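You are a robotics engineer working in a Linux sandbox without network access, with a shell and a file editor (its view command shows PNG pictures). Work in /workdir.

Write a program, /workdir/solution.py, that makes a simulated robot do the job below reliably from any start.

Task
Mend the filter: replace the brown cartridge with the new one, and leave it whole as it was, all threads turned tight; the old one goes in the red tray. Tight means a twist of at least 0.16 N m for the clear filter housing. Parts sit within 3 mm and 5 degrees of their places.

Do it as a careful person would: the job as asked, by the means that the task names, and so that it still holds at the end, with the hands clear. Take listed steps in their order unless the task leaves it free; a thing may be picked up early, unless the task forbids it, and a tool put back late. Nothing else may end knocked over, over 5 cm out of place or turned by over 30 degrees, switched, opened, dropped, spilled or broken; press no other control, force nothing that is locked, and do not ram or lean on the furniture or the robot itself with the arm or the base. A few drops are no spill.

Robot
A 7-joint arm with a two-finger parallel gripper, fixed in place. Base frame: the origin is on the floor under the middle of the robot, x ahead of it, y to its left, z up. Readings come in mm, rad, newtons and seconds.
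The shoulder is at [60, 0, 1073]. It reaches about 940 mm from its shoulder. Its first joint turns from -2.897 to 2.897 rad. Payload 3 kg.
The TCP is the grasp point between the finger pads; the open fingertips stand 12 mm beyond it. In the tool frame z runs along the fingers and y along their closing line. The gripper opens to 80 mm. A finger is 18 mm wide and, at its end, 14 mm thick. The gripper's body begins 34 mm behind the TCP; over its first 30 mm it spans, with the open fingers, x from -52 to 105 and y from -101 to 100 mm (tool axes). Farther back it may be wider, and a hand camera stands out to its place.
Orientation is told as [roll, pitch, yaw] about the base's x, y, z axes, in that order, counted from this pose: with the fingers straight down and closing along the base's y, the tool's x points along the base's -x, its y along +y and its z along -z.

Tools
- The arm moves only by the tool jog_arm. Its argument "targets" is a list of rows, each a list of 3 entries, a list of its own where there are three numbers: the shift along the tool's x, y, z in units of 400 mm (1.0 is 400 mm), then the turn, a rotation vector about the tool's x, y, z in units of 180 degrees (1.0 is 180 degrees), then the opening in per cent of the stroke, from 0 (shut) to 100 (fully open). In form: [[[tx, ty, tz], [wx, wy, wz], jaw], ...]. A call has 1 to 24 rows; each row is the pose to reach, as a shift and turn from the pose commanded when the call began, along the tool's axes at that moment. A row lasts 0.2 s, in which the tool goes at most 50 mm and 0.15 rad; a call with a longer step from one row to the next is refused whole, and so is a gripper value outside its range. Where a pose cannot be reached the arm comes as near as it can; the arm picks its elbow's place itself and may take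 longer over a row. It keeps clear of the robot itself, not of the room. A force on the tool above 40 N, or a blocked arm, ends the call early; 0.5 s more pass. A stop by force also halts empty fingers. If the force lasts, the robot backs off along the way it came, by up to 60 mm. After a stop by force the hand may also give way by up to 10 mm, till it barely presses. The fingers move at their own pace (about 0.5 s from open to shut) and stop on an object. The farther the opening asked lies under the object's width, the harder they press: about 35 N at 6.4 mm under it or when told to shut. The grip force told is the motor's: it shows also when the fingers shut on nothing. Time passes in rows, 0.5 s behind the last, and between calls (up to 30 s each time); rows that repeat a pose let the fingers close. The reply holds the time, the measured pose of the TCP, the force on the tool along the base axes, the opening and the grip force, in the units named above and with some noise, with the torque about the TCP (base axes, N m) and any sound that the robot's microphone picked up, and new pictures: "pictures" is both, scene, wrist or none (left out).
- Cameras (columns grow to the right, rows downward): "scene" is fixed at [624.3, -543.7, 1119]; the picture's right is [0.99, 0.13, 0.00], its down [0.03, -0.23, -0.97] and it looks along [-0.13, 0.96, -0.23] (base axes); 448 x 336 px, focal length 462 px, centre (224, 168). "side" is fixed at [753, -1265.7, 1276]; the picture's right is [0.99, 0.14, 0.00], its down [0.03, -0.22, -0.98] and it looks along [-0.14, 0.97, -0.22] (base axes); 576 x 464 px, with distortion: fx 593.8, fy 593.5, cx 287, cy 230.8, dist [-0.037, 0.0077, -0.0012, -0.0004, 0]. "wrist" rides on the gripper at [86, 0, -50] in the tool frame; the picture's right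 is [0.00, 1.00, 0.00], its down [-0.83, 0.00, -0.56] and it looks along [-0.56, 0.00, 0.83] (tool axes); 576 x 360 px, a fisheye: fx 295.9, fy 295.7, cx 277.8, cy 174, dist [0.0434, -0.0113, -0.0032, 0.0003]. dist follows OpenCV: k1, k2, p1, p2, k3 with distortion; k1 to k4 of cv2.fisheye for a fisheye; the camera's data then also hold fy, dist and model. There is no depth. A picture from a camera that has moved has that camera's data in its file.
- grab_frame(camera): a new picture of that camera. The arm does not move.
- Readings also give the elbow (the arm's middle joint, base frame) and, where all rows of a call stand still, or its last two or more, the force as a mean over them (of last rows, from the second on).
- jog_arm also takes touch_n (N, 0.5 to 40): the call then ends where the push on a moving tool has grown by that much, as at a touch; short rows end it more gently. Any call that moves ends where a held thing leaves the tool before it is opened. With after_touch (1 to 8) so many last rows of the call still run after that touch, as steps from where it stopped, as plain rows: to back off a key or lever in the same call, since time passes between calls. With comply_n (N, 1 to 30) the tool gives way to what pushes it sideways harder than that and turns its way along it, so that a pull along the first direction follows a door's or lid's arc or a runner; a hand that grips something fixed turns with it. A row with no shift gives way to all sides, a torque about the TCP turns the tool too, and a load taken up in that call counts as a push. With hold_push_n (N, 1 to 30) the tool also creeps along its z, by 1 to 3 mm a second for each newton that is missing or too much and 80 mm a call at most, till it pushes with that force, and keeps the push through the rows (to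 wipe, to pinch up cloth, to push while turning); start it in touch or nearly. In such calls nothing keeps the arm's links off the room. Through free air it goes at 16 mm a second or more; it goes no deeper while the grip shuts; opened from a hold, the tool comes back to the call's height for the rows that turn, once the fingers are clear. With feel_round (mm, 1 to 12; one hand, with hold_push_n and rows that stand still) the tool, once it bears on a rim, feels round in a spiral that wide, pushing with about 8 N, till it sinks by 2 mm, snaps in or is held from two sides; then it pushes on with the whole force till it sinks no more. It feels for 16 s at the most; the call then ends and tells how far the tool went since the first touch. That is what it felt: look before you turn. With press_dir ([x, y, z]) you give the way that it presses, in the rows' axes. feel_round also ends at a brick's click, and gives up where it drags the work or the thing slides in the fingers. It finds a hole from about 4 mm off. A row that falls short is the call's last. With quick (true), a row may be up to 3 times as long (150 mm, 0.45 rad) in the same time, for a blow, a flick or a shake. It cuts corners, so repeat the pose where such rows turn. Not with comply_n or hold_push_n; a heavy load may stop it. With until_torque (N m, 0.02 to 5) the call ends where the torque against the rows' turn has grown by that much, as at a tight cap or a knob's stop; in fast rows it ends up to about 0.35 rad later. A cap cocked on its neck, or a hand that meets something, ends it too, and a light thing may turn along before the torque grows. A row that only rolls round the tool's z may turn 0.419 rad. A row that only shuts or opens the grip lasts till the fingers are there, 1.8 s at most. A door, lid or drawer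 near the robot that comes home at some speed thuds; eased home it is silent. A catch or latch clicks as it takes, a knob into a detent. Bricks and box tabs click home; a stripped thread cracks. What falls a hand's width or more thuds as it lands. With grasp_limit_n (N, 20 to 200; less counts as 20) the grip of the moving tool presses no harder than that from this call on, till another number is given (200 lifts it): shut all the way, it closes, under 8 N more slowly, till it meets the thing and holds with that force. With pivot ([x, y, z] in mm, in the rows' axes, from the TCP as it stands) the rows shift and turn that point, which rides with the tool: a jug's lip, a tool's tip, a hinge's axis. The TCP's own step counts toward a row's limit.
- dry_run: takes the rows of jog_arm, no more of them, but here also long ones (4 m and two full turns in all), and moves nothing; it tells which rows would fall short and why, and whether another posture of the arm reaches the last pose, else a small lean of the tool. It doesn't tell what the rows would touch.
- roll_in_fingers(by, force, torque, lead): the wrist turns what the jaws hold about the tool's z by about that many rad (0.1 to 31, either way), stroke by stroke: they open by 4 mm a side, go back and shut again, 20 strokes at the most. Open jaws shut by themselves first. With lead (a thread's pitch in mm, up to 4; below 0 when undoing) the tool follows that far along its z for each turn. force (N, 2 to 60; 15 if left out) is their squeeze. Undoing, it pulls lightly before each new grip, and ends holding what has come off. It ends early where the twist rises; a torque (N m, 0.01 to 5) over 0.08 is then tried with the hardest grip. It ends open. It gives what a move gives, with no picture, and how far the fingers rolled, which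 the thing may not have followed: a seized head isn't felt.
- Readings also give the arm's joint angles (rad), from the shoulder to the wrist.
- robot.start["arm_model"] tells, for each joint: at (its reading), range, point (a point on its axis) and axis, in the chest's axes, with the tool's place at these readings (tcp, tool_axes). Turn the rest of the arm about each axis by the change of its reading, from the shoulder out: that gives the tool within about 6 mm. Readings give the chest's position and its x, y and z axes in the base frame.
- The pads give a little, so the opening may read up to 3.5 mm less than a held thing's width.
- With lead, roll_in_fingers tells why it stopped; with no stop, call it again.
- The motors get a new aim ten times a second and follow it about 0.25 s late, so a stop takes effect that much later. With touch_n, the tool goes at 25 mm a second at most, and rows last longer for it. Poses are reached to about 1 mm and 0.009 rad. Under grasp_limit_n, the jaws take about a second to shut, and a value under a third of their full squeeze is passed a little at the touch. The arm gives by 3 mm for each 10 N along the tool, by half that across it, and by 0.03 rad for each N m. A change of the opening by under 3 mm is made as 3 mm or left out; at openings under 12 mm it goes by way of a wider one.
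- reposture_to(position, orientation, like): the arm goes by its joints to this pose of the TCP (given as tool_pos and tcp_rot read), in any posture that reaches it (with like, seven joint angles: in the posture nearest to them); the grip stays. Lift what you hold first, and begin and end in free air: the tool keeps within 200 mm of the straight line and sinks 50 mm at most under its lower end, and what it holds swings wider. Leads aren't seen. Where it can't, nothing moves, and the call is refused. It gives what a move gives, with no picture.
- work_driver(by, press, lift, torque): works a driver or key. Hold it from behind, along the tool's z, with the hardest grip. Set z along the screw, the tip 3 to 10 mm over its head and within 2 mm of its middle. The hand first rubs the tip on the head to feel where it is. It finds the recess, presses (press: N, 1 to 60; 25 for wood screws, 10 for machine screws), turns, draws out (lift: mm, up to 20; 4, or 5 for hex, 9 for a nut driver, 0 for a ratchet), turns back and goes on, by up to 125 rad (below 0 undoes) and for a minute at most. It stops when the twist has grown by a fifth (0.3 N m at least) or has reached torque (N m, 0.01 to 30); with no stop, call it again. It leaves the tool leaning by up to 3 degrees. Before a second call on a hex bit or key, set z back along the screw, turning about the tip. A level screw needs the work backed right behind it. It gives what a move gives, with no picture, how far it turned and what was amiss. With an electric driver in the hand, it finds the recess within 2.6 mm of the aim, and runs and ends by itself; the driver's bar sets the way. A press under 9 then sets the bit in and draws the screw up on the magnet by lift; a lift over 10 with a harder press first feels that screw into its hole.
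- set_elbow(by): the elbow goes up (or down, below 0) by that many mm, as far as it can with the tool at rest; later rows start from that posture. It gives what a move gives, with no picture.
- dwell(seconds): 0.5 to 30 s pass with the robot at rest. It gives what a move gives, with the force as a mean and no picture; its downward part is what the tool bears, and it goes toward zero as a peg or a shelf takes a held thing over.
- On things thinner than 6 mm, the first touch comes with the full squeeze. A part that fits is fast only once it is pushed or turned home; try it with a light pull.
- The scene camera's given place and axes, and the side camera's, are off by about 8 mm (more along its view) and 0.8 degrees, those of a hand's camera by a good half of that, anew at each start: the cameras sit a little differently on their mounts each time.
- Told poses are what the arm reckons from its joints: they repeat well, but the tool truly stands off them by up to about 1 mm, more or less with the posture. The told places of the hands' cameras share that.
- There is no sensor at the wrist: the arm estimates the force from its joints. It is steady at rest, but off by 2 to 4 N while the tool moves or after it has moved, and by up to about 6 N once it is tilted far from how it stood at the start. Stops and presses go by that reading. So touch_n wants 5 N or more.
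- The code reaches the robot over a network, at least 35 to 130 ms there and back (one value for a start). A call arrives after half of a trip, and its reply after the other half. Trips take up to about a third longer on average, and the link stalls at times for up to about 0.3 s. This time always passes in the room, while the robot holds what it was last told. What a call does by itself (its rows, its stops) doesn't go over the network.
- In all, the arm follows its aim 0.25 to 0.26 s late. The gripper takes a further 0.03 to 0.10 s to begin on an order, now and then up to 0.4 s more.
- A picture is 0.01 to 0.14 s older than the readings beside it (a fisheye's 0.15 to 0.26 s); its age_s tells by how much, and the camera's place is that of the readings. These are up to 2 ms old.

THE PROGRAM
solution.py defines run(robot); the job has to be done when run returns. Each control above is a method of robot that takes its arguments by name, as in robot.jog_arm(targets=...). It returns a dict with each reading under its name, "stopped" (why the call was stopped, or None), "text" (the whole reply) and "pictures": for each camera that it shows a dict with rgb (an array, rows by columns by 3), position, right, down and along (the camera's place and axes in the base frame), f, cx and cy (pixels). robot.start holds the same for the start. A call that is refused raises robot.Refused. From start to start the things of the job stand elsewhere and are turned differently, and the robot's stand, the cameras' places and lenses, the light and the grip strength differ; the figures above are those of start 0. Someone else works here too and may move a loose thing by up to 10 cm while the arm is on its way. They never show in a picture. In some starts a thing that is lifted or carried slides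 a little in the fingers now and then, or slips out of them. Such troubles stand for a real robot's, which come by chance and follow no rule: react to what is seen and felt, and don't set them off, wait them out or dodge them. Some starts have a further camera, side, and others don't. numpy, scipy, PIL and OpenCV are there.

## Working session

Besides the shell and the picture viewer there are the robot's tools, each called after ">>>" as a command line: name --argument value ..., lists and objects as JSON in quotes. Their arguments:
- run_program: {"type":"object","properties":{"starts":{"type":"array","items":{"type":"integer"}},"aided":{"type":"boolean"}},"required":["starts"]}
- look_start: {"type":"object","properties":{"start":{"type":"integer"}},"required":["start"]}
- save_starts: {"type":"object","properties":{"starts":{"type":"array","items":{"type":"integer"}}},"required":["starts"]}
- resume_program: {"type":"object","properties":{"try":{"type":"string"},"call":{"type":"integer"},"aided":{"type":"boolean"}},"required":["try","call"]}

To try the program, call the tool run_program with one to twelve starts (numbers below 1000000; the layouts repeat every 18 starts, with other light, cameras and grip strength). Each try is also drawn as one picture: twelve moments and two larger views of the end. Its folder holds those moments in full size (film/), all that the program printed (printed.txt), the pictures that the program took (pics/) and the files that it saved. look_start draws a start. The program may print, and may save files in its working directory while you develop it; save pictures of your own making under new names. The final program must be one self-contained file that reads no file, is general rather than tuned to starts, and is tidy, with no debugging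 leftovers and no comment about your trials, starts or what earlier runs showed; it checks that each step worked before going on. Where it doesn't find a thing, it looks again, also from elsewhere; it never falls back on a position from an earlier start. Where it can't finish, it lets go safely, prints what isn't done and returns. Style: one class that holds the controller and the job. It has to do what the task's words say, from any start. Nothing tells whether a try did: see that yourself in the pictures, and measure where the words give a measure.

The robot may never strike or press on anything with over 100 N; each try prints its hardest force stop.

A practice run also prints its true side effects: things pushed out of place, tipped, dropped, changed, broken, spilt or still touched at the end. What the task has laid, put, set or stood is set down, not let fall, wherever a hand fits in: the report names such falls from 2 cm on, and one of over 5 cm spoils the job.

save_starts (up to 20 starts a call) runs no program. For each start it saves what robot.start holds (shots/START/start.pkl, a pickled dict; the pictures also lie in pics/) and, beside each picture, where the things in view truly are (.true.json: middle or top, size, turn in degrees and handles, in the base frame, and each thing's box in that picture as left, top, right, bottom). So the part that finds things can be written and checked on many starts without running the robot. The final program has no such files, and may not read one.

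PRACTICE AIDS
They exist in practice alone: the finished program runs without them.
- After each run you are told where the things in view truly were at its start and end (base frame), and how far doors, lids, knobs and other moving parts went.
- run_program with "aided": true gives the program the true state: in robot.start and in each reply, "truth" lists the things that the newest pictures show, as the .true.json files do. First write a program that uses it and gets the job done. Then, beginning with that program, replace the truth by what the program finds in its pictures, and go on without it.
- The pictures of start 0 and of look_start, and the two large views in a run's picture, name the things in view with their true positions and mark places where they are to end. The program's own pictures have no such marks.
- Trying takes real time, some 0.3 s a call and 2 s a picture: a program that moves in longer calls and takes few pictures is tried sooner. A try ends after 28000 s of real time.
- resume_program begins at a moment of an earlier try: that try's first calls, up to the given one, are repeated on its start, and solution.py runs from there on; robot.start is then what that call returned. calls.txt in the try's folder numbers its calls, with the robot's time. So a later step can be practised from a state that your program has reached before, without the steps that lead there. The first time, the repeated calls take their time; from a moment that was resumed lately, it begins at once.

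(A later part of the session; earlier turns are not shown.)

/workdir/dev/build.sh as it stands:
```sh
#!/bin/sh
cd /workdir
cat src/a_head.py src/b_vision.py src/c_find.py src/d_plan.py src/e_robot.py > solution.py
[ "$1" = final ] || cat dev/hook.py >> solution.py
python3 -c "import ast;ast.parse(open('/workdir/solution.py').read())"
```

```bash
cd /workdir/dev && cat fault.py
```

```text
# ======== dev fault injection
class Faulty(Dev):
    def __init__(s, robot):
        super().__init__(robot)
        rng = np.random.default_rng(int(np.asarray(robot.start['pictures']['wrist']['rgb']).sum()))
        s.rng = rng
        kind = KINDS[rng.integers(len(KINDS))]
        s.fault = (kind, int(rng.integers(5, 34 if 'housing' in kind else 22))); s.rows = 0; s.phase = None
        print('FAULT', s.fault)
    def take_housing_off(s):
        s.phase = 'housing off'; s.shift(HOUSING, 'filter'); return super().take_housing_off()
    def bin_old(s):
        s.phase = 'old'; s.shift('tray', 'tray'); return super().bin_old()
    def fit_part(s, name):
        s.phase = 'new' if name == NEW else 'housing on'
        s.shift(name, name); s.shift('foot', 'foot ' + name); return super().fit_part(name)
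    def shift(s, name, key):
        if s.fault and s.fault[0] == 'move ' + key:
            s.fault = None; d = s.rng.uniform(40, 100) * flat(s.rng.uniform(0, 6.28))
            names = [name] if 'f' not in key[0] else ['foot'] + [n for n in SEAT if s.seated(n)]
            for n in names: s.things[n].base = s.things[n].base + d
            print('SHIFTED', names, d)
    def jog(s, shifts, turns, **o):
        if s.fault and s.fault[0] == s.phase and s.held and not o and np.abs(shifts[-1]).max() > 8:
            s.rows += len(shifts)
            if s.rows > s.fault[1]:
                k = max(1, len(shifts) - (s.rows - s.fault[1])); s.fault = None
                super().jog(shifts[:k], turns[:k])
                print('DROP', s.held.name, in_room(s.held, *s.measured()).base - s.things['foot'].base)
                s.robot.jog_arm(targets=[[[0, 0, 0], [0, 0, 0], 100]] * 3)
                s.stay(4)
        return super().jog(shifts, turns, **o)
Dev = Faulty
```

```bash
cd /workdir/dev && ./build.sh && cat fault.py >> ../solution.py && cat >> ../solution.py <<'EOF'
KINDS=['move filter', 'move tray', 'move new cartridge', 'move housing', 'move foot new cartridge', 'move foot housing']
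EOF
```

```text
(no output)
```

>>> run_program --starts '[210,211,212,213,214,215,216,217,218,219,220,221]' --aided true

```text
start 210: the program ran to its end; ended at 464 s after 280 calls; force stops 0; side effects: none; picture: runs/038_start210/film.png
truly, at the start (base frame, mm): new cartridge middle [386.0, 653.0, 789.0], turned 16.0 degrees; clear filter housing middle [576.0, 541.0, 830.0], turned -45.0 degrees; brown cartridge middle [576.0, 541.0, 823.0], turned -45.0 degrees; red tray top [721.0, 403.0, 742.0], turned -45.0 degrees
truly, at the end (base frame, mm): new cartridge middle [575.0, 541.0, 823.0], turned 126.0 degrees; clear filter housing middle [576.0, 541.0, 830.0], turned 19.0 degrees; brown cartridge middle [719.0, 402.0, 793.0], turned -45.0 degrees; red tray top [721.0, 403.0, 742.0], turned -45.0 degrees; filter foot middle [588.0, 535.0, 771.0], turned -46.0 degrees; blue filter mat middle [580.0, 544.0, 734.0], turned -45.0 degrees
FAULT ('move tray', 13)
SHIFTED ['tray'] [-45.23 -53.6    0.  ]
Setback: the tray is not where it was.
Setback: the housing slipped out of the fingers.
The filter is mended.
END t=464 calls=280 pics=42 cpu=32

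start 211: the program ran to its end; ended at 499 s after 278 calls; force stops 0; side effects: none; picture: runs/038_start211/film.png
truly, at the start (base frame, mm): new cartridge middle [359.0, 557.0, 750.0], turned 128.0 degrees; clear filter housing middle [647.0, 470.0, 830.0], turned -45.0 degrees; brown cartridge middle [647.0, 470.0, 823.0], turned -45.0 degrees; red tray top [792.0, 332.0, 742.0], turned -45.0 degrees
truly, at the end (base frame, mm): new cartridge middle [645.0, 470.0, 823.0], turned 118.0 degrees; clear filter housing middle [645.0, 470.0, 830.0], turned 5.0 degrees; brown cartridge middle [791.0, 333.0, 793.0], turned -45.0 degrees; red tray top [791.0, 332.0, 742.0], turned -45.0 degrees; filter foot middle [657.0, 464.0, 771.0], turned -46.0 degrees; blue filter mat middle [650.0, 474.0, 734.0], turned -45.0 degrees
FAULT ('move filter', 11)
Setback: the new cartridge slipped out of the fingers.
SHIFTED ['foot', 'brown cartridge', 'housing'] [85.19 -4.17  0.  ]
Setback: the housing is not where it was.
The filter is mended.
END t=499 calls=278 pics=40 cpu=29

start 212: the program ran to its end; ended at 430 s after 239 calls; force stops 0; side effects: none; picture: runs/038_start212/film.png
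truly, at the start (base frame, mm): new cartridge middle [548.0, 141.0, 750.0], turned -89.0 degrees; clear filter housing middle [690.0, -75.0, 830.0], turned -90.0 degrees; brown cartridge middle [690.0, -75.0, 823.0], turned -90.0 degrees; red tray top [695.0, -275.0, 742.0], turned -90.0 degrees
truly, at the end (base frame, mm): new cartridge middle [689.0, -76.0, 823.0], turned -135.0 degrees; clear filter housing middle [689.0, -76.0, 830.0], turned -68.0 degrees; brown cartridge middle [654.0, -276.0, 793.0], turned -96.0 degrees; red tray top [695.0, -275.0, 742.0], turned -90.0 degrees; filter foot middle [694.0, -88.0, 771.0], turned -90.0 degrees; blue filter mat middle [695.0, -75.0, 734.0], turned -90.0 degrees
FAULT ('move tray', 14)
SHIFTED ['tray'] [-59.63 -15.52   0.  ]
The filter is mended.
END t=430 calls=239 pics=31 cpu=21

start 213: the program ran to its end; ended at 495 s after 302 calls; force stops 0; side effects: none; picture: runs/038_start213/film.png
truly, at the start (base frame, mm): new cartridge middle [503.0, 474.0, 789.0], turned 140.0 degrees; clear filter housing middle [541.0, 364.0, 830.0], turned -45.0 degrees; brown cartridge middle [541.0, 364.0, 823.0], turned -45.0 degrees; red tray top [686.0, 226.0, 742.0], turned -45.0 degrees; red tray middle [686.0, 226.0, 753.0], turned -45.0 degrees
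truly, at the end (base frame, mm): new cartridge middle [541.0, 365.0, 823.0], turned 144.0 degrees; clear filter housing middle [541.0, 365.0, 830.0], turned 5.0 degrees; brown cartridge middle [684.0, 226.0, 793.0], turned -48.0 degrees; red tray top [686.0, 227.0, 742.0], turned -45.0 degrees; filter foot middle [553.0, 359.0, 771.0], turned -46.0 degrees; blue filter mat middle [544.0, 368.0, 734.0], turned -45.0 degrees
FAULT ('move foot new cartridge', 6)
SHIFTED ['foot'] [ 65.98 -39.88   0.  ]
Setback: the foot is not where it was.
The filter is mended.
END t=495 calls=302 pics=37 cpu=28

start 214: the program ran to its end; ended at 505 s after 334 calls; force stops 0; side effects: none; picture: runs/038_start214/film.png
truly, at the start (base frame, mm): new cartridge middle [366.0, 436.0, 789.0], turned -103.0 degrees; clear filter housing middle [506.0, 400.0, 830.0], turned -45.0 degrees; brown cartridge middle [506.0, 400.0, 823.0], turned -45.0 degrees; red tray top [651.0, 262.0, 742.0], turned -45.0 degrees
truly, at the end (base frame, mm): new cartridge middle [508.0, 400.0, 823.0], turned -102.0 degrees; clear filter housing middle [507.0, 400.0, 830.0], turned 28.0 degrees; brown cartridge middle [639.0, 271.0, 793.0], turned -52.0 degrees; red tray top [651.0, 262.0, 742.0], turned -45.0 degrees; filter foot middle [519.0, 394.0, 771.0], turned -46.0 degrees; blue filter mat middle [510.0, 403.0, 734.0], turned -45.0 degrees
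FAULT ('move housing', 16)
SHIFTED ['housing'] [ 61.05 -56.07   0.  ]
Setback: the housing is not where it was.
The filter is mended.
END t=505 calls=334 pics=33 cpu=28

start 215: the program ran to its end; ended at 490 s after 273 calls; force stops 0; side effects: none; picture: runs/038_start215/film.png
truly, at the start (base frame, mm): new cartridge middle [547.0, 690.0, 789.0], turned -65.0 degrees; clear filter housing middle [612.0, 506.0, 830.0], turned -45.0 degrees; brown cartridge middle [612.0, 506.0, 823.0], turned -45.0 degrees; red tray top [757.0, 368.0, 742.0], turned -45.0 degrees; filter foot middle [624.0, 500.0, 771.0], turned -45.0 degrees; blue filter mat middle [615.0, 509.0, 734.0], turned -45.0 degrees; red tray middle [757.0, 368.0, 753.0], turned -45.0 degrees
truly, at the end (base frame, mm): new cartridge middle [610.0, 505.0, 823.0], turned -63.0 degrees; clear filter housing middle [610.0, 505.0, 830.0], turned -8.0 degrees; brown cartridge middle [750.0, 365.0, 793.0], turned -3.0 degrees; red tray top [756.0, 368.0, 742.0], turned -45.0 degrees; filter foot middle [622.0, 499.0, 771.0], turned -46.0 degrees; blue filter mat middle [615.0, 509.0, 734.0], turned -45.0 degrees
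FAULT ('move tray', 12)
Setback: the housing does not go down into its place.
SHIFTED ['tray'] [-56.77 -53.04   0.  ]
Setback: the tray is not where it was.
The filter is mended.
END t=490 calls=273 pics=40 cpu=33

start 216: the program ran to its end; ended at 389 s after 234 calls; force stops 0; side effects: none; picture: runs/038_start216/film.png
truly, at the start (base frame, mm): new cartridge middle [469.0, 448.0, 789.0], turned -9.0 degrees; clear filter housing middle [541.0, 364.0, 830.0], turned -45.0 degrees; brown cartridge middle [541.0, 364.0, 823.0], turned -45.0 degrees; red tray top [686.0, 226.0, 742.0], turned -45.0 degrees; red tray middle [686.0, 226.0, 753.0], turned -45.0 degrees; filter foot middle [553.0, 358.0, 771.0], turned -45.0 degrees
truly, at the end (base frame, mm): new cartridge middle [541.0, 365.0, 823.0], turned -20.0 degrees; clear filter housing middle [541.0, 365.0, 830.0], turned 4.0 degrees; brown cartridge middle [685.0, 225.0, 793.0], turned -48.0 degrees; red tray top [686.0, 227.0, 742.0], turned -45.0 degrees; filter foot middle [553.0, 359.0, 771.0], turned -46.0 degrees; blue filter mat middle [544.0, 368.0, 734.0], turned -45.0 degrees
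FAULT ('move new cartridge', 19)
SHIFTED ['new cartridge'] [22.02 50.28  0.  ]
Setback: the new cartridge is not where it was.
The filter is mended.
END t=389 calls=234 pics=32 cpu=18

start 217: the program ran to its end; ended at 438 s after 257 calls; force stops 0; side effects: none; picture: runs/038_start217/film.png
truly, at the start (base frame, mm): new cartridge middle [586.0, 578.0, 789.0], turned -11.0 degrees; clear filter housing middle [682.0, 435.0, 830.0], turned -45.0 degrees; brown cartridge middle [682.0, 435.0, 823.0], turned -45.0 degrees; red tray top [827.0, 297.0, 742.0], turned -45.0 degrees
truly, at the end (base frame, mm): new cartridge middle [683.0, 436.0, 823.0], turned -10.0 degrees; clear filter housing middle [683.0, 436.0, 830.0], turned 6.0 degrees; brown cartridge middle [827.0, 298.0, 793.0], turned -73.0 degrees; red tray top [827.0, 298.0, 742.0], turned -45.0 degrees; filter foot middle [695.0, 430.0, 771.0], turned -46.0 degrees; blue filter mat middle [686.0, 439.0, 734.0], turned -45.0 degrees
FAULT ('move tray', 18)
SHIFTED ['tray'] [-80.95  27.37   0.  ]
Setback: the tray is not where it was.
The filter is mended.
END t=438 calls=257 pics=36 cpu=24

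start 218: the program ran to its end; ended at 416 s after 250 calls; force stops 0; side effects: none; picture: runs/038_start218/film.png
truly, at the start (base frame, mm): new cartridge middle [470.0, 681.0, 789.0], turned -107.0 degrees; clear filter housing middle [576.0, 470.0, 830.0], turned -45.0 degrees; brown cartridge middle [576.0, 470.0, 823.0], turned -45.0 degrees; red tray top [721.0, 332.0, 742.0], turned -45.0 degrees
truly, at the end (base frame, mm): new cartridge middle [576.0, 469.0, 823.0], turned -113.0 degrees; clear filter housing middle [576.0, 469.0, 830.0], turned 2.0 degrees; brown cartridge middle [722.0, 331.0, 793.0], turned -46.0 degrees; red tray top [722.0, 332.0, 742.0], turned -45.0 degrees; filter foot middle [587.0, 463.0, 771.0], turned -49.0 degrees; blue filter mat middle [580.0, 474.0, 734.0], turned -45.0 degrees
FAULT ('move housing', 11)
SHIFTED ['housing'] [ 16.56 -80.04   0.  ]
Setback: the housing is not where it was.
The filter is mended.
END t=416 calls=250 pics=33 cpu=25

start 219: the program ran to its end; ended at 415 s after 241 calls; force stops 0; side effects: none; picture: runs/038_start219/film.png
truly, at the start (base frame, mm): new cartridge middle [504.0, 514.0, 789.0], turned 59.0 degrees; clear filter housing middle [612.0, 435.0, 830.0], turned -45.0 degrees; brown cartridge middle [612.0, 435.0, 823.0], turned -45.0 degrees; red tray top [757.0, 297.0, 742.0], turned -45.0 degrees
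truly, at the end (base frame, mm): new cartridge middle [611.0, 434.0, 823.0], turned 62.0 degrees; clear filter housing middle [611.0, 434.0, 830.0], turned 17.0 degrees; brown cartridge middle [758.0, 294.0, 793.0], turned -45.0 degrees; red tray top [757.0, 297.0, 742.0], turned -45.0 degrees; filter foot middle [624.0, 428.0, 771.0], turned -45.0 degrees; blue filter mat middle [615.0, 438.0, 734.0], turned -45.0 degrees
FAULT ('move housing', 23)
Setback: the housing slipped out of the fingers.
SHIFTED ['housing'] [ 35.66 -47.37   0.  ]
Setback: the housing is not where it was.
The filter is mended.
END t=415 calls=241 pics=35 cpu=33

start 220: the program ran to its end; ended at 483 s after 287 calls; force stops 0; side effects: none; picture: runs/038_start220/film.png
truly, at the start (base frame, mm): new cartridge middle [383.0, 599.0, 789.0], turned 90.0 degrees; clear filter housing middle [470.0, 435.0, 830.0], turned -45.0 degrees; brown cartridge middle [470.0, 435.0, 823.0], turned -45.0 degrees; red tray top [615.0, 297.0, 742.0], turned -45.0 degrees; filter foot middle [482.0, 429.0, 771.0], turned -45.0 degrees; blue filter mat middle [474.0, 438.0, 734.0], turned -45.0 degrees; red tray middle [615.0, 297.0, 753.0], turned -45.0 degrees
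truly, at the end (base frame, mm): new cartridge middle [469.0, 433.0, 823.0], turned 87.0 degrees; clear filter housing middle [469.0, 434.0, 830.0], turned 172.0 degrees; brown cartridge middle [645.0, 329.0, 793.0], turned 113.0 degrees; red tray top [617.0, 298.0, 742.0], turned -45.0 degrees; filter foot middle [459.0, 443.0, 771.0], turned 119.0 degrees; blue filter mat middle [474.0, 438.0, 734.0], turned -45.0 degrees
FAULT ('move tray', 21)
Setback: the housing slipped out of the fingers.
Setback: the housing slipped out of the fingers.
SHIFTED ['tray'] [-84.04 -45.63   0.  ]
Setback: the tray is not where it was.
The filter is mended.
END t=483 calls=287 pics=42 cpu=47

start 221: the program ran to its end; ended at 402 s after 238 calls; force stops 0; side effects: none; picture: runs/038_start221/film.png
truly, at the start (base frame, mm): new cartridge middle [381.0, 586.0, 789.0], turned -99.0 degrees; clear filter housing middle [541.0, 435.0, 830.0], turned -45.0 degrees; brown cartridge middle [541.0, 435.0, 823.0], turned -45.0 degrees; red tray top [686.0, 297.0, 742.0], turned -45.0 degrees; filter foot middle [553.0, 429.0, 771.0], turned -45.0 degrees; blue filter mat middle [544.0, 438.0, 734.0], turned -45.0 degrees
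truly, at the end (base frame, mm): new cartridge middle [543.0, 436.0, 823.0], turned -105.0 degrees; clear filter housing middle [543.0, 436.0, 830.0], turned 7.0 degrees; brown cartridge middle [686.0, 296.0, 793.0], turned -48.0 degrees; red tray top [687.0, 297.0, 742.0], turned -45.0 degrees; filter foot middle [555.0, 430.0, 771.0], turned -45.0 degrees; blue filter mat middle [545.0, 439.0, 734.0], turned -45.0 degrees
FAULT ('move housing', 30)
SHIFTED ['housing'] [ 27.26 -80.01   0.  ]
Setback: the housing is not where it was.
The filter is mended.
END t=402 calls=238 pics=33 cpu=26
```

```bash
cd /workdir/dev && grep -v "^  #" ../runs/038_start220/trace.txt | cut -c1-190; echo; grep -v "^  #" ../runs/038_start212/trace.txt | cut -c1-190 | grep -A12 "> bin_old"
```

```text
!! FAULT ('move tray', 21)
> get_bearings cpu 1
> locate leaflet cpu 3
   note True p2 leaflet [605.25 756.16 862.69] [ 0.81 -0.58  0.  ] 0.96 
   top 899.3 seen 907.7918860019385
> locate leaflet cpu 6
   note True p5 leaflet [604.53 756.47 862.64] [ 0.82 -0.57  0.  ] 0.96 true [601.0, 754.0, 863.0] tilt 0 yaw -35.0
> locate tray cpu 7
   note True p5 tray [615.16 295.03 768.31] [0.71 0.71 0.  ] 1.00 true [615.0, 297.0, 753.0] tilt 0 yaw -45.0
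> locate new cartridge cpu 7
   note True p5 new cartridge [382.63 598.67 789.76] [0. 0. 1.] 0.93 true [383.0, 599.0, 789.0] tilt 0 yaw 90.0
   mount [-0.99  4.13  1.19] [ 0.27 -0.07 -0.26] foot [470.59 433.87 738.3 ] true [470.0, 435.0, 830.0] tilt 0 yaw -45.0
> tell_ends new cartridge cpu 10
   note True p6 new cartridge [383.44 597.9  789.69] [0. 0. 1.] 0.86 true [383.0, 599.0, 789.0] tilt 0 yaw 90.0
   ends new cartridge [383.44 597.9  789.69] [0. 0. 1.] 0.86 true [383.0, 599.0, 789.0] tilt 0 yaw 90.0
> take_housing_off cpu 10
> approach housing cpu 14
   note True p7 housing [470.89 434.16 829.55] [0. 0. 1.] 0.82 true [470.0, 435.0, 830.0] tilt 0 yaw -45.0
   note True p8 housing [471.28 433.93 829.48] [0. 0. 1.] 0.89 true [470.0, 435.0, 830.0] tilt 0 yaw -45.0
> carry cpu 14
!! Setback: the housing slipped out of the fingers.
> review cpu 14
   note True p11 foot [470.33 433.97 765.38] [0. 0. 1.] 0.82 true [482.0, 429.0, 771.0] tilt 0 yaw -45.0
   note True p11 tray [615.1  295.03 768.27] [0.7  0.71 0.  ] 0.96 true [615.0, 297.0, 753.0] tilt 0 yaw -45.0
> locate housing cpu 15
   note True p11 housing [470.11 433.78 839.01] [0. 0. 1.] 0.83 true [470.0, 435.0, 839.0] tilt 0 yaw 23.0
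   note True p11 new cartridge [382.57 598.93 789.7 ] [0. 0. 1.] 0.90 true [383.0, 599.0, 789.0] tilt 0 yaw 90.0
> take_housing_off cpu 22
> approach housing cpu 25
   note True p12 housing [470.78 434.06 838.77] [0. 0. 1.] 0.85 true [470.0, 435.0, 839.0] tilt 0 yaw 23.0
   note True p13 housing [470.89 434.06 838.86] [0. 0. 1.] 0.90 true [470.0, 435.0, 839.0] tilt 0 yaw 23.0
> carry cpu 25
!! Setback: the housing slipped out of the fingers.
> review cpu 25
   note True p16 foot [470.37 433.56 765.32] [0. 0. 1.] 0.83 true [482.0, 429.0, 771.0] tilt 0 yaw -45.0
   note True p16 tray [614.64 295.21 768.31] [0.7  0.71 0.  ] 0.93 true [615.0, 297.0, 753.0] tilt 0 yaw -45.0
> locate housing cpu 26
   note True p16 housing [470.07 433.45 838.85] [0. 0. 1.] 0.83 true [470.0, 435.0, 839.0] tilt 0 yaw 23.0
   note True p16 new cartridge [382.56 598.5  789.58] [0. 0. 1.] 0.88 true [383.0, 599.0, 789.0] tilt 0 yaw 90.0
> take_housing_off cpu 32
> approach housing cpu 35
   note True p17 housing [470.62 433.99 838.84] [0. 0. 1.] 0.82 true [470.0, 435.0, 839.0] tilt 0 yaw 23.0
   note True p18 housing [470.97 434.   838.95] [0. 0. 1.] 0.90 true [470.0, 435.0, 839.0] tilt 0 yaw 23.0
> carry cpu 36
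   held p19 housing [ -0.44  -0.07 125.85] [ 0. -0. -1.] -> [ -0.44  -0.07 125.85] [ 0. -0. -1.] [504.58 588.66 826.25] true [505.0, 589.0, 826.0] tilt 0 yaw -177.0
   lowered 0.1
   note True p20 housing [504.51 586.93 799.77] [0. 0. 1.] 0.79 true [504.0, 588.0, 799.0] tilt 0 yaw -177.0
!! SHIFTED ['tray'] [-84.04 -45.63   0.  ]
> bin_old cpu 36
> approach brown cartridge cpu 36
   note True p21 brown cartridge [470.18 432.97 823.4 ] [0. 0. 1.] 0.96 true [469.0, 433.0, 823.0] tilt 0 yaw 116.0
   note True p22 brown cartridge [468.96 432.38 823.38] [0. 0. 1.] 1.00 true [469.0, 433.0, 823.0] tilt 0 yaw 116.0
> carry tray cpu 37
   held p23 brown cartridge [ 0.39  0.55 83.02] [ 0. -0. -1.] -> [ 0.39  0.55 83.02] [ 0. -0. -1.] [530.41 249.87 845.78] true [531.0, 250.0, 846.0] tilt 0 yaw 112.0
   note False p23 tray [519.35 229.04 766.92] [0.64 0.77 0.  ] 0.30 true [615.0, 297.0, 753.0] tilt 0 yaw -45.0
!! Setback: the tray is not where it was.
> free_hand cpu 37
> carry cpu 41
   held p24 brown cartridge [ 0.39  0.55 83.02] [ 0. -0. -1.] -> [ 0.39  0.55 83.02] [ 0. -0. -1.] [644.86 327.6  815.88] true [645.0, 328.0, 816.0] tilt 0 yaw 113.0
   lowered 3.5
   note True p25 brown cartridge [647.48 331.28 789.82] [0. 0. 1.] 0.95 true [645.0, 329.0, 793.0] tilt 0 yaw 113.0
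> review cpu 42
   note True p28 foot [469.12 432.6  765.33] [0. 0. 1.] 0.83 true [459.0, 442.0, 771.0] tilt 0 yaw 120.0
   note False p28 tray [529.77 247.17 768.12] [0.78 0.62 0.  ] 0.11 true [616.0, 298.0, 753.0] tilt 0 yaw -45.0
> locate tray cpu 42
   note True p28 tray [620.74 300.83 768.38] [0.71 0.7  0.  ] 0.92 true [616.0, 298.0, 753.0] tilt 0 yaw -45.0
   note True p28 housing [504.2  587.55 799.73] [0. 0. 1.] 0.82 true [504.0, 588.0, 799.0] tilt 0 yaw -177.0
   note True p28 new cartridge [382.47 598.93 789.32] [0. 0. 1.] 0.89 true [382.0, 599.0, 789.0] tilt 0 yaw 90.0
> locate brown cartridge cpu 43
   note True p28 brown cartridge [645.88 327.73 793.86] [0. 0. 1.] 0.84 true [645.0, 329.0, 793.0] tilt 0 yaw 113.0
> fit_part new cartridge cpu 44
> approach new cartridge cpu 44
   note True p29 new cartridge [384.15 598.61 789.44] [0. 0. 1.] 0.89 true [382.0, 599.0, 789.0] tilt 0 yaw 90.0
   note True p30 new cartridge [384.24 599.72 789.39] [0. 0. 1.] 0.96 true [382.0, 599.0, 789.0] tilt 0 yaw 90.0
> carry foot cpu 44
   held p31 new cartridge [-0.04  0.18 83.21] [ 0. -0. -1.] -> [-0.04  0.18 83.21] [ 0. -0. -1.] [469.88 431.92 869.58] true [468.0, 431.0, 869.0] tilt 0 yaw 89.0
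   note True p31 foot [470.06 432.88 765.48] [0. 0. 1.] 0.98 true [459.0, 442.0, 771.0] tilt 0 yaw 120.0
   lowered -0.2
   note True p32 new cartridge [469.53 432.85 823.99] [0. 0. 1.] 0.83 true [469.0, 433.0, 823.0] tilt 0 yaw 89.0
> fit_part housing cpu 45
> approach housing cpu 45
   note True p33 housing [504.56 587.21 799.68] [0. 0. 1.] 0.81 true [504.0, 588.0, 799.0] tilt 0 yaw -177.0
   note True p34 housing [504.47 587.02 799.44] [0. 0. 1.] 0.83 true [504.0, 588.0, 799.0] tilt 0 yaw -177.0
> carry foot cpu 45
   held p35 housing [  0.33  -0.03 126.16] [-0.  0. -1.] -> [  0.33  -0.03 126.16] [-0.  0. -1.] [470.01 433.45 971.04] true [470.0, 433.0, 971.0] tilt 0 yaw 177.0
   note True p35 foot [469.92 432.75 765.31] [0. 0. 1.] 0.80 true [459.0, 442.0, 771.0] tilt 0 yaw 120.0
   lowered 0.0
   note True p36 housing [469.41 432.83 838.96] [0. 0. 1.] 0.88 true [469.0, 433.0, 839.0] tilt 0 yaw 176.0
> screw_housing_on cpu 46
> approach housing cpu 46
   note True p37 housing [469.84 432.64 838.83] [0. 0. 1.] 0.71 true [469.0, 433.0, 839.0] tilt 0 yaw 176.0
   note True p38 housing [469.88 432.37 838.7 ] [0. 0. 1.] 0.83 true [469.0, 433.0, 839.0] tilt 0 yaw 176.0
   top 899.7 seen 899.3123148050338
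> review cpu 46
   note True p41 foot [469.65 432.79 765.16] [0. 0. 1.] 0.97 true [459.0, 443.0, 771.0] tilt 0 yaw 119.0
   note True p41 tray [616.43 296.01 768.36] [0.71 0.7  0.  ] 0.95 true [617.0, 298.0, 753.0] tilt 0 yaw -45.0
   note True p41 housing [469.32 432.28 830.28] [0. 0. 1.] 0.86 true [469.0, 434.0, 830.0] tilt 0 yaw 172.0
   note True p41 brown cartridge [645.96 327.45 793.97] [0. 0. 1.] 0.85 true [645.0, 329.0, 793.0] tilt 0 yaw 113.0
!! The filter is mended.

> bin_old cpu 17
> approach brown cartridge cpu 17
   note True p14 brown cartridge [689.7  -75.36 823.37] [0. 0. 1.] 0.99 true [690.0, -75.0, 823.0] tilt 0 yaw -90.0
   note True p15 brown cartridge [689.34 -75.81 823.4 ] [0. 0. 1.] 1.00 true [690.0, -75.0, 823.0] tilt 0 yaw -90.0
> carry tray cpu 18
   held p16 brown cartridge [ 0.13 -0.34 82.7 ] [ 0.  0. -1.] -> [ 0.13 -0.34 82.7 ] [ 0.  0. -1.] [ 634.01 -291.57  845.7 ] true [635.0, -292.0, 846.0] tilt 0 yaw -96.0
   note True p16 tray [ 652.32 -275.93  768.07] [1.   0.04 0.  ] 0.47 true [695.0, -275.0, 753.0] tilt 0 yaw -90.0
   lowered -0.4
   note True p17 brown cartridge [ 654.72 -275.7   793.53] [0. 0. 1.] 0.76 true [654.0, -275.0, 793.0] tilt 0 yaw -96.0
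> fit_part new cartridge cpu 18
> approach new cartridge cpu 18
   note True p18 new cartridge [685.5  154.07 789.36] [0. 0. 1.] 0.92 true [686.0, 155.0, 789.0] tilt 0 yaw -142.0
   note True p19 new cartridge [684.4  156.82 789.46] [0. 0. 1.] 0.94 true [686.0, 155.0, 789.0] tilt 0 yaw -142.0
```

```bash
cd /workdir/dev && sed -e 's/ q \[.*elb \[[^]]*\]//' ../runs/038_start215/trace.txt | cut -c1-200 | grep -B14 -A22 "does not go down"; cat ../src/c_find.py
```

```text
  #61 t118.8 n2  [610.3, 505.4, 894.2] [-0.004, 0.002, -0.257] F [-1.2, -2.1, 0.1] Tz 0.09 w 79.6  
  #62 t120.3 n3  [610.1, 505.1, 894.2] [-0.002, 0.002, -0.257] F [-0.4, -2.1, 0.0] Tz 0.07 w 56.8  
  #63 t123.9 n15  [610.4, 505.5, 897.3] [0.004, -0.003, -2.538] F [-1.2, -1.5, -2.2] Tz 0.06 w 56.8  
  #64 t127.0 n12 {'touch_n': 7} [610.3, 505.4, 913.1] [0.005, 0.0, -2.54] F [0.3, -1.7, -2.1] Tz -0.02 w 56.4  
> carry cpu 12
  #65 t132.2 n22  [541.1, 547.2, 1018.7] [-0.002, -0.003, -2.552] F [-1.0, -1.5, -1.7] Tz 0.03 w 56.4  
  #66 t137.2 n22  [492.0, 578.1, 890.5] [-0.002, -0.003, -2.55] F [0.1, -1.4, -1.4] Tz -0.01 w 56.4  
  #67 t141.8 n20  [323.9, 681.2, 881.6] [-0.002, 0.007, -2.585] F [-0.5, -2.0, -1.0] Tz 0.04 w 56.4  
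  #68 t142.6 n1  [324.0, 681.2, 881.6] [-0.002, 0.007, -2.585] F [-0.6, -2.0, -1.1] Tz 0.03 w 56.4  
  #69 pic 9
   held p9 housing [ -0.54   0.56 126.26] [ 0. -0. -1.] -> [ -0.54   0.56 126.26] [ 0. -0. -1.] [324.16 680.94 824.84] true [325.0, 682.0, 811.0] tilt 1 yaw 20.0
  #70 t144.2 n2  [323.8, 681.2, 881.6] [0.0, -0.003, -2.585] F [0.2, -0.7, -2.1] Tz 0.01 w 56.4  
  #71 t146.1 n6 {'touch_n': 7} [324.2, 680.9, 870.8] [0.002, -0.001, -2.585] F [-0.3, -1.4, -0.1] Tz 0.06 w 56.4 stopped in row 6: the force on the tool changed by as much a 
   lowered 13.7
!! Setback: the housing does not go down into its place.
> free_hand cpu 13
> carry cpu 14
  #72 t150.1 n9  [324.0, 681.6, 882.2] [0.0, -0.001, -2.585] F [-0.4, -1.4, -0.5] Tz 0.18 w 56.4  
  #73 t150.9 n1  [324.2, 681.5, 882.4] [0.0, -0.001, -2.585] F [-0.5, -1.3, -0.4] Tz 0.16 w 56.4  
  #74 pic 10
   held p10 housing [ -0.54   0.56 126.26] [ 0. -0. -1.] -> [ -0.54   0.56 126.26] [ 0. -0. -1.] [324.03 680.9  825.64] true [324.0, 682.0, 811.0] tilt 0 yaw 20.0
  #75 t152.3 n2  [324.1, 681.5, 882.4] [0.0, -0.001, -2.585] F [-0.5, -1.3, -0.4] Tz 0.19 w 56.4  
  #76 t154.2 n6 {'touch_n': 7} [324.7, 680.9, 870.8] [0.005, -0.002, -2.587] F [-0.5, -0.5, -0.2] Tz 0.14 w 56.4 stopped in row 6: the force on the tool changed by as much a 
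   lowered 14.2
  #77 t155.4 n22 {'touch_n': 6} [324.6, 680.6, 870.8] [0.003, -0.003, -2.587] F [-1.5, -0.8, -1.0] Tz 0.14 w 56.4 stopped in row 3: the force on the tool changed by as much a 
  #78 t156.8 n3  [324.7, 680.6, 870.8] [0.003, -0.003, -2.587] F [-1.0, -0.3, -1.6] Tz 0.16 w 79.6  
> review cpu 15
  #79 t158.1 n3  [324.7, 680.6, 870.8] [0.003, -0.003, -2.587] F [-1.0, -0.3, -1.5] Tz 0.15 w 79.6  
  #80 t159.5 n4  [324.9, 680.4, 953.4] [-0.005, -0.005, -2.587] F [0.9, -1.2, -1.4] Tz -0.08 w 79.6  
  #81 t164.6 n22  [594.4, 386.7, 1025.1] [0.002, 0.065, 1.351] F [-0.2, -1.0, -1.5] Tz 0.04 w 79.6  
  #82 t166.4 n6  [601.9, 378.8, 1133.0] [0.003, 0.065, 1.286] F [0.2, -1.6, 0.0] Tz 0.03 w 79.6  
  #83 t167.2 n1  [601.8, 378.7, 1132.7] [0.003, 0.066, 1.288] F [0.1, -1.7, -0.1] Tz 0.03 w 79.6  
  #84 pic 11
  #85 t169.8 n9  [513.7, 452.3, 1132.4] [-0.002, 0.068, 0.782] F [0.0, -1.5, 0.8] Tz 0.13 w 79.6  
  #86 t170.7 n1  [513.7, 452.3, 1132.4] [-0.002, 0.068, 0.783] F [0.0, -1.4, 0.8] Tz 0.14 w 79.6  
  #87 pic 12
  #88 t173.3 n9  [439.7, 540.8, 1132.3] [0.0, 0.07, 0.286] F [0.6, -1.6, -0.8] Tz 0.07 w 79.6  


# ---------------------------------------------------------------- searching

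def grid(centre, radius, step):
    """A level square grid of points."""
    steps = np.arange(-radius, radius + 1, step)
    return centre + np.stack(np.broadcast_arrays(steps[None], steps[:, None], 0.0), -1)


def beyond(plate, points):
    """How far points lie outside the rim of a level flat thing; below 0 inside."""
    offset = points - plate.base
    return np.maximum(abs(offset @ plate.axis) - plate.shape.length / 2,
                      abs(offset @ np.cross(UP, plate.axis)) - plate.shape.width / 2)


def colours_at(views, points, *colours, doubt=0.01):
    """How well the points show each of the colours, on average over the views that hold them."""
    total, count = 0.0, doubt
    for view in views:
        pixels = project(view, points)
        seen = sample(view.usable, pixels)
        total = total + seen * np.array([sample(view.colours[colour], pixels) for colour in colours])
        count = count + seen
    return total / count


def locate_mat(views, centre, radius, heights):
    """The place that looks most like the mat: a blue patch of its size with some red on it and bare table around."""
    step, best, stencils = 20, thing("mat", centre), []
    for axis in flat(np.arange(0, np.pi, np.pi / 24)):
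        outside = beyond(thing("mat", np.zeros(3), axis), grid(0.0, 360, step))
        masks = ramp(-outside, -10, 10), ramp(outside, -10, 10) * (outside < 50)
        stencils.append((axis, *(np.float32(mask / mask.sum()) for mask in masks)))
    for height in heights:
        points = grid(np.array([*centre[:2], height]), radius, step)
        blue, red, wood = np.float32(colours_at(views, points, "blue", "red", "wood", doubt=0.3))
        for axis, inside, around in stencils:
            blue_share, red_share = cv2.filter2D(blue, -1, inside), np.minimum(cv2.filter2D(red, -1, inside), 0.15)
            scores = (blue_share + red_share) * cv2.filter2D(wood, -1, around) * (0.25 + 5 * red_share)
            if scores.max() > best.score:
                best = thing("mat", points.reshape(-1, 3)[scores.argmax()], axis, scores.max())
    return best


def cast_of(view, mat):
    """The camera's colour cast, from the colours of the mat and of the table around it."""
    points = grid(mat.base, 340, 12)
    pixels, outside = project(view, points), beyond(mat, points)
    tones, seen = sample(view.tones, pixels)[..., 1:], sample(view.usable, pixels) > 0.99
    inside, around = tones[seen & (outside < -10)], tones[seen & (outside > 10) & (outside < 60)]
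    return (np.median(inside[inside[:, 0] < np.median(inside[:, 0])], 0) + np.median(around, 0)) / 2 - (0.07, 0.04)


def table_edges(views, mat):
    """The sides of the table top around the mat, as rows (outward normal, offset)."""
    points = grid(mat.base - MAT_THICKNESS * UP, 600, 10)
    bare = np.uint8(colours_at(views, points, "wood", "blue").sum(0) > 0.7)
    _, labels = cv2.connectedComponents(cv2.morphologyEx(bare, cv2.MORPH_OPEN, np.ones((4, 4))))
    around_mat = np.unique(labels[beyond(mat, points) < 40])
    return ConvexHull(points[np.isin(labels, around_mat[around_mat > 0])][:, :2]).equations


def spout_of(views, foot):
    """Points along the spout, from the foot's base: where the views show neither table nor mat nor tray."""
    spouts = SPOUT @ Rotation.from_rotvec(np.arange(0, 2 * np.pi, 0.02)[:, None] * UP).as_matrix()
    background = [colours_at(views, foot.base + spouts[:, 5:] * (scale, scale, 1) - 3 * UP, "wood", "blue", "red").sum(0)
                  for scale in (0.85, 1.0, 1.15)]
    return spouts[(np.minimum(background[0], background[2]) - background[1]).mean(1).argmax()]


def search(name, spots, views, blockers=()):
    """The likest pose of a thing that rests on one of the spots, standing or lying."""
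    shape = SHAPES[name]
    if isinstance(shape, Plate):
        gap, colour = shape.width / 12, shape.colour
        ways = [(shape.height + np.sin(shape.lean) * shape.width / 2, axis) for axis in flat(np.arange(36) * np.pi / 18)]
    else:
        gap, colour = 7.0, shape[1].colour if name in (NEW, OLD) else "clear"
        ways = [(half_length(shape), UP)]
        if name in SEAT:
            ways += [(shape[0].radius, axis) for axis in flat(np.arange(14) * np.pi / 14)]
    middles = np.concatenate([spots + height * UP for height, _ in ways])
    axes = np.repeat([axis for _, axis in ways], len(spots), 0)
    likely = colours_at(views, middles, colour)[0] > 0.3
    for blocker in blockers:
        likely &= distance_to(blocker, middles) > 10
    middles, axes = middles[likely], axes[likely]
    bases, scores = middles - half_length(shape) * axes, np.zeros(len(middles))
    for start in range(0, len(bases), 2000):
        rows = slice(start, start + 2000)
        scores[rows] = likeness(shape, bases[rows], axes[rows], views, gap, blockers, 2)
    found = [thing(name, spots[0])]
    while len(found) < 8 and scores.any():
        best = scores.argmax()
        item = thing(name, bases[best], axes[best])
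        freedom = freedom_of(item, gap * 0.7, 8.0 if name in SEAT and not stands(item) else 0.3)
        item = climb(item, freedom, views, gap * np.array([1, 0.8, 0.6, 0.5, 0.43]), blockers)
        item.score *= np.linalg.norm((spots - middle_of(item))[:, :2], axis=1).min() < 3 * gap
        found.append(item)
        scores[(np.linalg.norm(middles - middles[best], axis=1) < 4 * gap) & (abs(axes @ axes[best]) > 0.8)] = 0
    return max(found, key=lambda item: item.score)


def shows_opening(item, face, view):
    """Whether the end face of a round thing, with its middle at `face`, is the open one: there the housing lets light
    through its black collar, and a cartridge has a dark bore."""
    def lightness(percentile, *radii):
        points = face + np.multiply.outer(radii, ring_about(item.axis, 16))
        return np.percentile(sample(view.tones[..., 0], project(view, points)), percentile)

    if item.name == HOUSING:
        return lightness(50, 6) > lightness(20, 18, 22, 25) + 0.9
    return lightness(15, 3, 5.5) < lightness(25, 14) - 0.19
```

```bash
cd /workdir/dev && sed -e 's/ q \[.*elb \[[^]]*\]//' ../runs/038_start220/trace.txt | cut -c1-170 | awk '/^> take_housing_off/{n++} n>=1 && /^> bin_old/{exit} n>=1' | grep -v "pic\|note\|locate"
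```

```text
> take_housing_off cpu 10
> approach housing cpu 14
  #28 t59.9 n16  [470.6, 433.2, 941.6] [0.0, 0.0, -0.192] F [-0.3, -0.7, -2.1] Tz 0.09 w 80.0  
  #29 t60.6 n1  [470.4, 433.3, 941.5] [0.0, 0.0, -0.19] F [-0.4, -0.8, -2.1] Tz 0.09 w 80.0  
  #31 t61.7 n2  [471.1, 434.2, 925.9] [0.0, 0.0, -0.19] F [-1.1, -0.5, -1.6] Tz 0.11 w 80.0  
  #32 t64.0 n9 {'touch_n': 9} [471.3, 434.1, 886.0] [0.0, 0.0, -0.19] F [-0.8, -0.6, -1.3] Tz 0.09 w 80.0  
  #33 t64.8 n1  [471.2, 434.1, 885.9] [0.0, 0.0, -0.19] F [-0.9, -0.6, -1.3] Tz 0.1 w 80.0  
  #35 t65.9 n2 {'touch_n': 9} [471.2, 434.1, 886.0] [0.0, 0.0, -0.19] F [-0.9, -0.5, -1.2] Tz 0.08 w 80.0  
  #36 t66.8 n2  [470.3, 433.6, 886.3] [0.0, -0.002, -0.182] F [-1.1, -0.5, -1.8] Tz 0.02 w 80.0  
  #37 t68.2 n3  [470.6, 434.9, 886.5] [0.0, -0.002, -0.18] F [1.7, 3.5, -1.9] Tz -0.06 w 57.0  
  #38 t69.6 n12 {'touch_n': 7} [470.6, 435.0, 886.5] [-0.002, -0.002, -0.18] F [0.0, 0.3, -2.0] Tz -0.06 w 57.0 stopped in row 4: the force on the tool changed by as much
  #39 t73.1 n15  [470.6, 434.7, 888.1] [-0.003, 0.0, -2.464] F [2.8, 4.2, -3.4] Tz -0.04 w 57.0  
  #40 t74.4 n12 {'touch_n': 7} [470.6, 434.7, 888.0] [-0.004, 0.0, -2.461] F [1.5, 2.8, -1.9] Tz -0.01 w 57.0 stopped in row 4: the force on the tool changed by as much a
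  #41 t75.8 n3  [470.6, 434.5, 888.1] [-0.003, 0.0, -2.47] F [0.7, 0.5, -1.4] Tz 0.03 w 80.0  
  #42 t78.5 n11  [470.1, 434.3, 887.9] [0.004, 0.002, -0.195] F [0.1, -0.8, -0.3] Tz 0.13 w 80.0  
  #43 t79.5 n2  [471.1, 434.6, 888.8] [-0.004, -0.005, -0.189] F [-1.7, -1.2, -1.7] Tz 0.12 w 80.0  
  #44 t80.8 n3  [471.1, 434.7, 888.8] [-0.003, -0.005, -0.185] F [0.3, -0.8, -0.9] Tz 0.17 w 57.4  
  #45 t84.4 n15  [470.2, 434.0, 890.4] [-0.002, 0.004, -2.461] F [-2.8, -3.0, -3.4] Tz 0.08 w 57.4  
  #46 t85.6 n12 {'touch_n': 7} [470.2, 433.9, 890.4] [-0.004, 0.004, -2.465] F [-1.8, -1.7, -2.8] Tz 0.06 w 57.4 stopped in row 3: the force on the tool changed by as muc
  #47 t86.9 n3  [470.5, 434.0, 890.6] [0.005, 0.002, -2.465] F [-1.2, 0.6, -2.1] Tz 0.07 w 80.0  
  #48 t89.7 n11  [470.8, 434.6, 890.6] [-0.005, -0.002, -0.193] F [-1.2, -1.0, 0.8] Tz 0.07 w 80.0  
  #49 t90.6 n2  [470.6, 434.4, 890.2] [-0.003, -0.002, -0.188] F [-1.5, -2.1, -1.3] Tz 0.07 w 80.0  
  #50 t92.0 n3  [470.7, 434.5, 890.2] [-0.003, -0.002, -0.188] F [-1.8, -2.4, -1.3] Tz 0.07 w 57.7  
  #51 t95.5 n15  [470.5, 434.5, 891.8] [-0.004, -0.002, -2.461] F [-3.4, -4.2, -8.2] Tz 0.06 w 57.7  
  #52 t96.9 n12 {'touch_n': 7} [470.5, 434.5, 891.8] [-0.004, 0.0, -2.461] F [-2.5, -3.6, -6.7] Tz 0.04 w 57.7 stopped in row 4: the force on the tool changed by as much 
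  #53 t98.7 n3  [470.5, 434.5, 891.8] [-0.004, 0.0, -2.461] F [-0.5, -2.8, -1.8] Tz 0.19 w 79.7  
  #54 t101.4 n11  [471.3, 434.8, 892.2] [0.002, 0.0, -0.202] F [-1.4, 1.6, -2.0] Tz 0.0 w 79.7  
  #55 t102.4 n2  [470.9, 435.0, 892.1] [-0.002, -0.002, -0.183] F [-0.3, 0.4, -1.4] Tz 0.09 w 79.7  
  #56 t103.8 n3  [470.8, 434.7, 892.0] [-0.002, -0.004, -0.183] F [0.3, -0.6, -1.5] Tz 0.07 w 57.8  
  #57 t107.3 n15  [470.8, 434.7, 893.6] [-0.002, 0.002, -2.466] F [-0.8, -1.9, -7.6] Tz -0.03 w 57.8  
  #58 t108.7 n12 {'touch_n': 7} [470.9, 434.6, 893.6] [-0.002, 0.002, -2.468] F [-2.2, -2.7, -4.2] Tz -0.06 w 57.8 stopped in row 4: the force on the tool changed by as m
  #59 t110.0 n3  [470.8, 434.8, 893.7] [0.007, 0.0, -2.468] F [-0.5, -0.3, -1.9] Tz -0.07 w 79.9  
  #60 t112.8 n11  [471.1, 434.8, 893.5] [-0.003, 0.002, -0.189] F [-0.6, -0.5, -0.7] Tz 0.06 w 79.9  
  #61 t113.7 n2  [471.2, 434.7, 894.9] [-0.003, 0.002, -0.182] F [-1.3, -1.2, -1.4] Tz 0.09 w 79.9  
  #62 t115.1 n3  [471.2, 434.7, 894.9] [-0.003, 0.002, -0.182] F [-1.2, -1.1, -1.3] Tz 0.08 w 57.7  
  #63 t118.6 n15  [470.8, 434.8, 897.7] [0.004, 0.0, -2.468] F [-1.0, -0.3, -2.5] Tz -0.13 w 57.7  
  #64 t121.6 n12 {'touch_n': 7} [470.6, 434.5, 912.8] [0.004, 0.0, -2.47] F [0.4, -0.5, -1.3] Tz -0.16 w 57.7  
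> carry cpu 14
  #65 t123.0 n22  [470.6, 434.5, 956.6] [0.002, 0.004, -2.47] F [-0.2, -2.2, -2.3] Tz -0.14 w 0.0 stopped in row 4: the held thing left the tool; the commande 
!! Setback: the housing slipped out of the fingers.
> review cpu 14
  #66 t124.4 n3  [470.6, 434.5, 956.7] [0.002, 0.004, -2.471] F [-0.2, -2.3, -2.2] Tz -0.14 w 24.0  
  #67 t129.4 n22  [461.5, 312.7, 1027.6] [0.002, 0.068, 1.41] F [-0.9, -0.3, -0.7] Tz 0.02 w 79.7  
  #68 t131.1 n6  [461.9, 306.1, 1133.8] [0.005, 0.07, 1.283] F [-0.2, -0.8, -1.1] Tz -0.02 w 79.7  
  #69 t131.9 n1  [461.7, 306.2, 1133.6] [0.005, 0.07, 1.283] F [-0.1, -0.8, -1.2] Tz -0.02 w 79.7  
  #71 t134.3 n9  [373.0, 380.4, 1132.8] [-0.005, 0.072, 0.784] F [-0.3, -1.2, -1.1] Tz 0.02 w 79.7  
  #72 t135.1 n1  [373.3, 380.3, 1132.9] [-0.005, 0.072, 0.784] F [-0.3, -1.1, -1.1] Tz 0.02 w 79.7  
  #74 t137.5 n9  [300.2, 468.5, 1132.7] [0.003, 0.064, 0.286] F [0.6, -0.4, -1.3] Tz 0.06 w 79.7  
  #75 t138.2 n1  [300.4, 468.4, 1132.8] [0.005, 0.064, 0.286] F [0.6, -0.3, -1.2] Tz 0.06 w 79.7  
  #77 t140.1 n0 {'position': [279.0722964905369, 427.09171018688977, 1123.0], 'orientation': [0, 0, 1.0968506202434802], 'like': [1.0968506202434802, 0, 0, 2.1, 0, 1.1, 0
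> take_housing_off cpu 22
> approach housing cpu 25
  #78 t155.0 n19  [470.1, 433.0, 949.8] [0.0, 0.005, -0.195] F [0.5, 1.0, -0.7] Tz 0.08 w 79.7  
  #79 t155.7 n1  [470.1, 433.1, 949.9] [0.0, 0.005, -0.194] F [0.2, 1.1, -1.0] Tz 0.08 w 79.7  
  #81 t156.8 n2  [470.7, 433.5, 935.1] [0.005, -0.002, -0.185] F [-0.7, -1.5, -1.6] Tz 0.11 w 79.7  
  #82 t159.1 n9 {'touch_n': 9} [470.7, 434.1, 895.1] [-0.002, -0.001, -0.185] F [-1.6, -1.5, 0.0] Tz 0.16 w 79.7  
  #83 t159.9 n1  [470.7, 434.0, 895.3] [-0.002, -0.001, -0.185] F [-1.6, -1.6, 0.1] Tz 0.16 w 79.7  
  #85 t161.0 n2 {'touch_n': 9} [470.7, 434.0, 895.2] [-0.002, -0.001, -0.185] F [-1.6, -1.5, 0.1] Tz 0.16 w 79.7  
  #86 t161.9 n2  [470.7, 434.1, 895.2] [-0.002, -0.001, -0.185] F [-1.6, -1.6, 0.0] Tz 0.16 w 79.7  
  #87 t163.3 n3  [470.8, 434.6, 895.3] [-0.002, -0.002, -0.194] F [1.2, 1.6, -1.1] Tz 0.17 w 56.9  
  #88 t166.2 n12 {'touch_n': 7} [470.1, 434.1, 910.1] [-0.002, 0.0, -0.194] F [1.0, -2.2, -0.9] Tz 0.22 w 56.9  
> carry cpu 25
  #89 t167.8 n22  [469.9, 434.2, 960.5] [0.0, -0.002, -0.194] F [0.1, -0.6, -2.5] Tz -0.04 w 0.0 stopped in row 5: the held thing left the tool; the commande 
!! Setback: the housing slipped out of the fingers.
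> review cpu 25
  #90 t169.2 n3  [469.9, 434.2, 960.4] [0.002, -0.002, -0.193] F [0.1, -0.7, -2.5] Tz -0.03 w 24.0  
  #91 t173.7 n20  [440.9, 327.3, 1133.4] [0.002, 0.07, 1.281] F [-0.9, -1.7, -0.4] Tz 0.03 w 79.8  
  #92 t174.5 n1  [441.0, 327.4, 1133.3] [0.002, 0.07, 1.281] F [-1.0, -1.6, -0.4] Tz 0.03 w 79.8  
  #94 t176.9 n9  [352.2, 401.3, 1133.0] [-0.004, 0.072, 0.784] F [0.5, -1.9, -1.4] Tz -0.04 w 79.8  
  #95 t177.7 n1  [352.5, 401.1, 1133.0] [-0.002, 0.071, 0.785] F [0.4, -1.8, -1.4] Tz -0.04 w 79.8  
  #97 t180.1 n9  [278.8, 489.5, 1132.9] [-0.002, 0.07, 0.288] F [2.3, -0.4, -0.8] Tz 0.24 w 79.8  
  #98 t180.8 n1  [278.8, 489.4, 1132.8] [-0.002, 0.07, 0.288] F [2.2, -0.3, -0.9] Tz 0.23 w 79.8  
> take_housing_off cpu 32
> approach housing cpu 35
  #100 t194.8 n16  [470.3, 433.2, 950.3] [0.002, -0.002, -0.19] F [0.3, -0.7, -1.1] Tz 0.04 w 79.8  
  #101 t195.6 n1  [470.4, 433.2, 950.5] [0.002, -0.002, -0.19] F [0.0, -0.7, -1.2] Tz 0.03 w 79.8  
  #103 t196.7 n2  [470.1, 433.8, 935.4] [0.002, -0.002, -0.19] F [-0.9, 0.5, 0.6] Tz 0.06 w 79.8  
  #104 t199.2 n10 {'touch_n': 9} [470.4, 434.0, 895.0] [0.002, -0.002, -0.19] F [-0.2, -0.4, -0.7] Tz 0.09 w 79.8  
  #105 t200.0 n1  [470.4, 434.0, 895.2] [0.002, -0.002, -0.19] F [-0.2, -0.3, -0.7] Tz 0.09 w 79.8  
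  #107 t201.0 n2 {'touch_n': 9} [470.4, 434.0, 895.1] [-0.003, 0.005, -0.19] F [0.2, -1.2, -1.1] Tz 0.1 w 79.8  
  #108 t202.0 n2  [470.5, 434.0, 895.2] [-0.004, 0.006, -0.181] F [0.8, -0.9, -0.7] Tz 0.08 w 79.8  
  #109 t203.4 n3  [470.6, 434.4, 895.3] [-0.002, 0.0, -0.182] F [0.0, 2.7, -0.4] Tz 0.08 w 56.9  
  #110 t204.6 n12 {'touch_n': 7} [470.6, 434.4, 895.3] [-0.003, 0.0, -0.182] F [0.9, 1.0, -0.6] Tz 0.09 w 56.9 stopped in row 3: the force on the tool changed by as much 
  #111 t208.1 n15  [471.1, 434.1, 899.2] [-0.007, 0.002, -2.468] F [0.5, -2.6, -3.0] Tz 0.19 w 57.1  
  #112 t211.1 n12 {'touch_n': 7} [470.8, 433.7, 913.8] [0.002, 0.0, -2.468] F [-0.7, 0.4, -1.0] Tz 0.01 w 57.1  
> carry cpu 36
  #113 t216.2 n22  [487.6, 510.6, 1017.7] [-0.002, 0.0, -2.663] F [-0.7, -0.6, -1.4] Tz 0.13 w 57.2  
  #114 t221.1 n22  [500.0, 565.1, 890.2] [-0.002, 0.0, -2.801] F [-0.2, 0.6, -3.3] Tz 0.09 w 57.2  
  #115 t222.7 n5  [505.1, 588.6, 882.3] [-0.002, -0.002, -2.861] F [0.5, -0.5, -2.3] Tz 0.04 w 57.2  
  #116 t223.4 n1  [505.2, 588.5, 882.6] [-0.002, -0.002, -2.861] F [0.4, -0.6, -2.3] Tz 0.03 w 57.2  
   held p19 housing [ -0.44  -0.07 125.85] [ 0. -0. -1.] -> [ -0.44  -0.07 125.85] [ 0. -0. -1.] [504.58 588.66 826.25] true [505.0, 589.0, 826.0] tilt 0 yaw -177.0
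  #118 t224.7 n2  [505.2, 588.5, 882.6] [-0.002, -0.002, -2.861] F [0.3, -0.5, -2.3] Tz 0.03 w 57.2  
  #119 t226.4 n6 {'touch_n': 7} [504.8, 587.5, 863.9] [-0.002, -0.002, -2.861] F [0.2, -1.6, -2.8] Tz 0.12 w 57.2  
  #120 t228.8 n22 {'touch_n': 6} [505.1, 588.2, 856.0] [-0.002, -0.002, -2.861] F [0.2, -0.8, -1.2] Tz 0.08 w 57.2 stopped in row 9: the force on the tool changed by as m
   lowered 0.1
  #121 t230.1 n3  [505.1, 588.2, 856.0] [0.0, -0.002, -2.861] F [0.4, -0.3, -1.5] Tz 0.08 w 80.0  
  #122 t231.5 n4  [504.3, 588.5, 911.5] [0.007, 0.002, -2.861] F [-0.1, -0.4, -2.7] Tz 0.05 w 80.0  
  #123 t232.2 n1  [504.3, 588.5, 911.2] [0.007, 0.002, -2.861] F [-0.1, -0.5, -2.7] Tz 0.05 w 80.0  
!! SHIFTED ['tray'] [-84.04 -45.63   0.  ]
```

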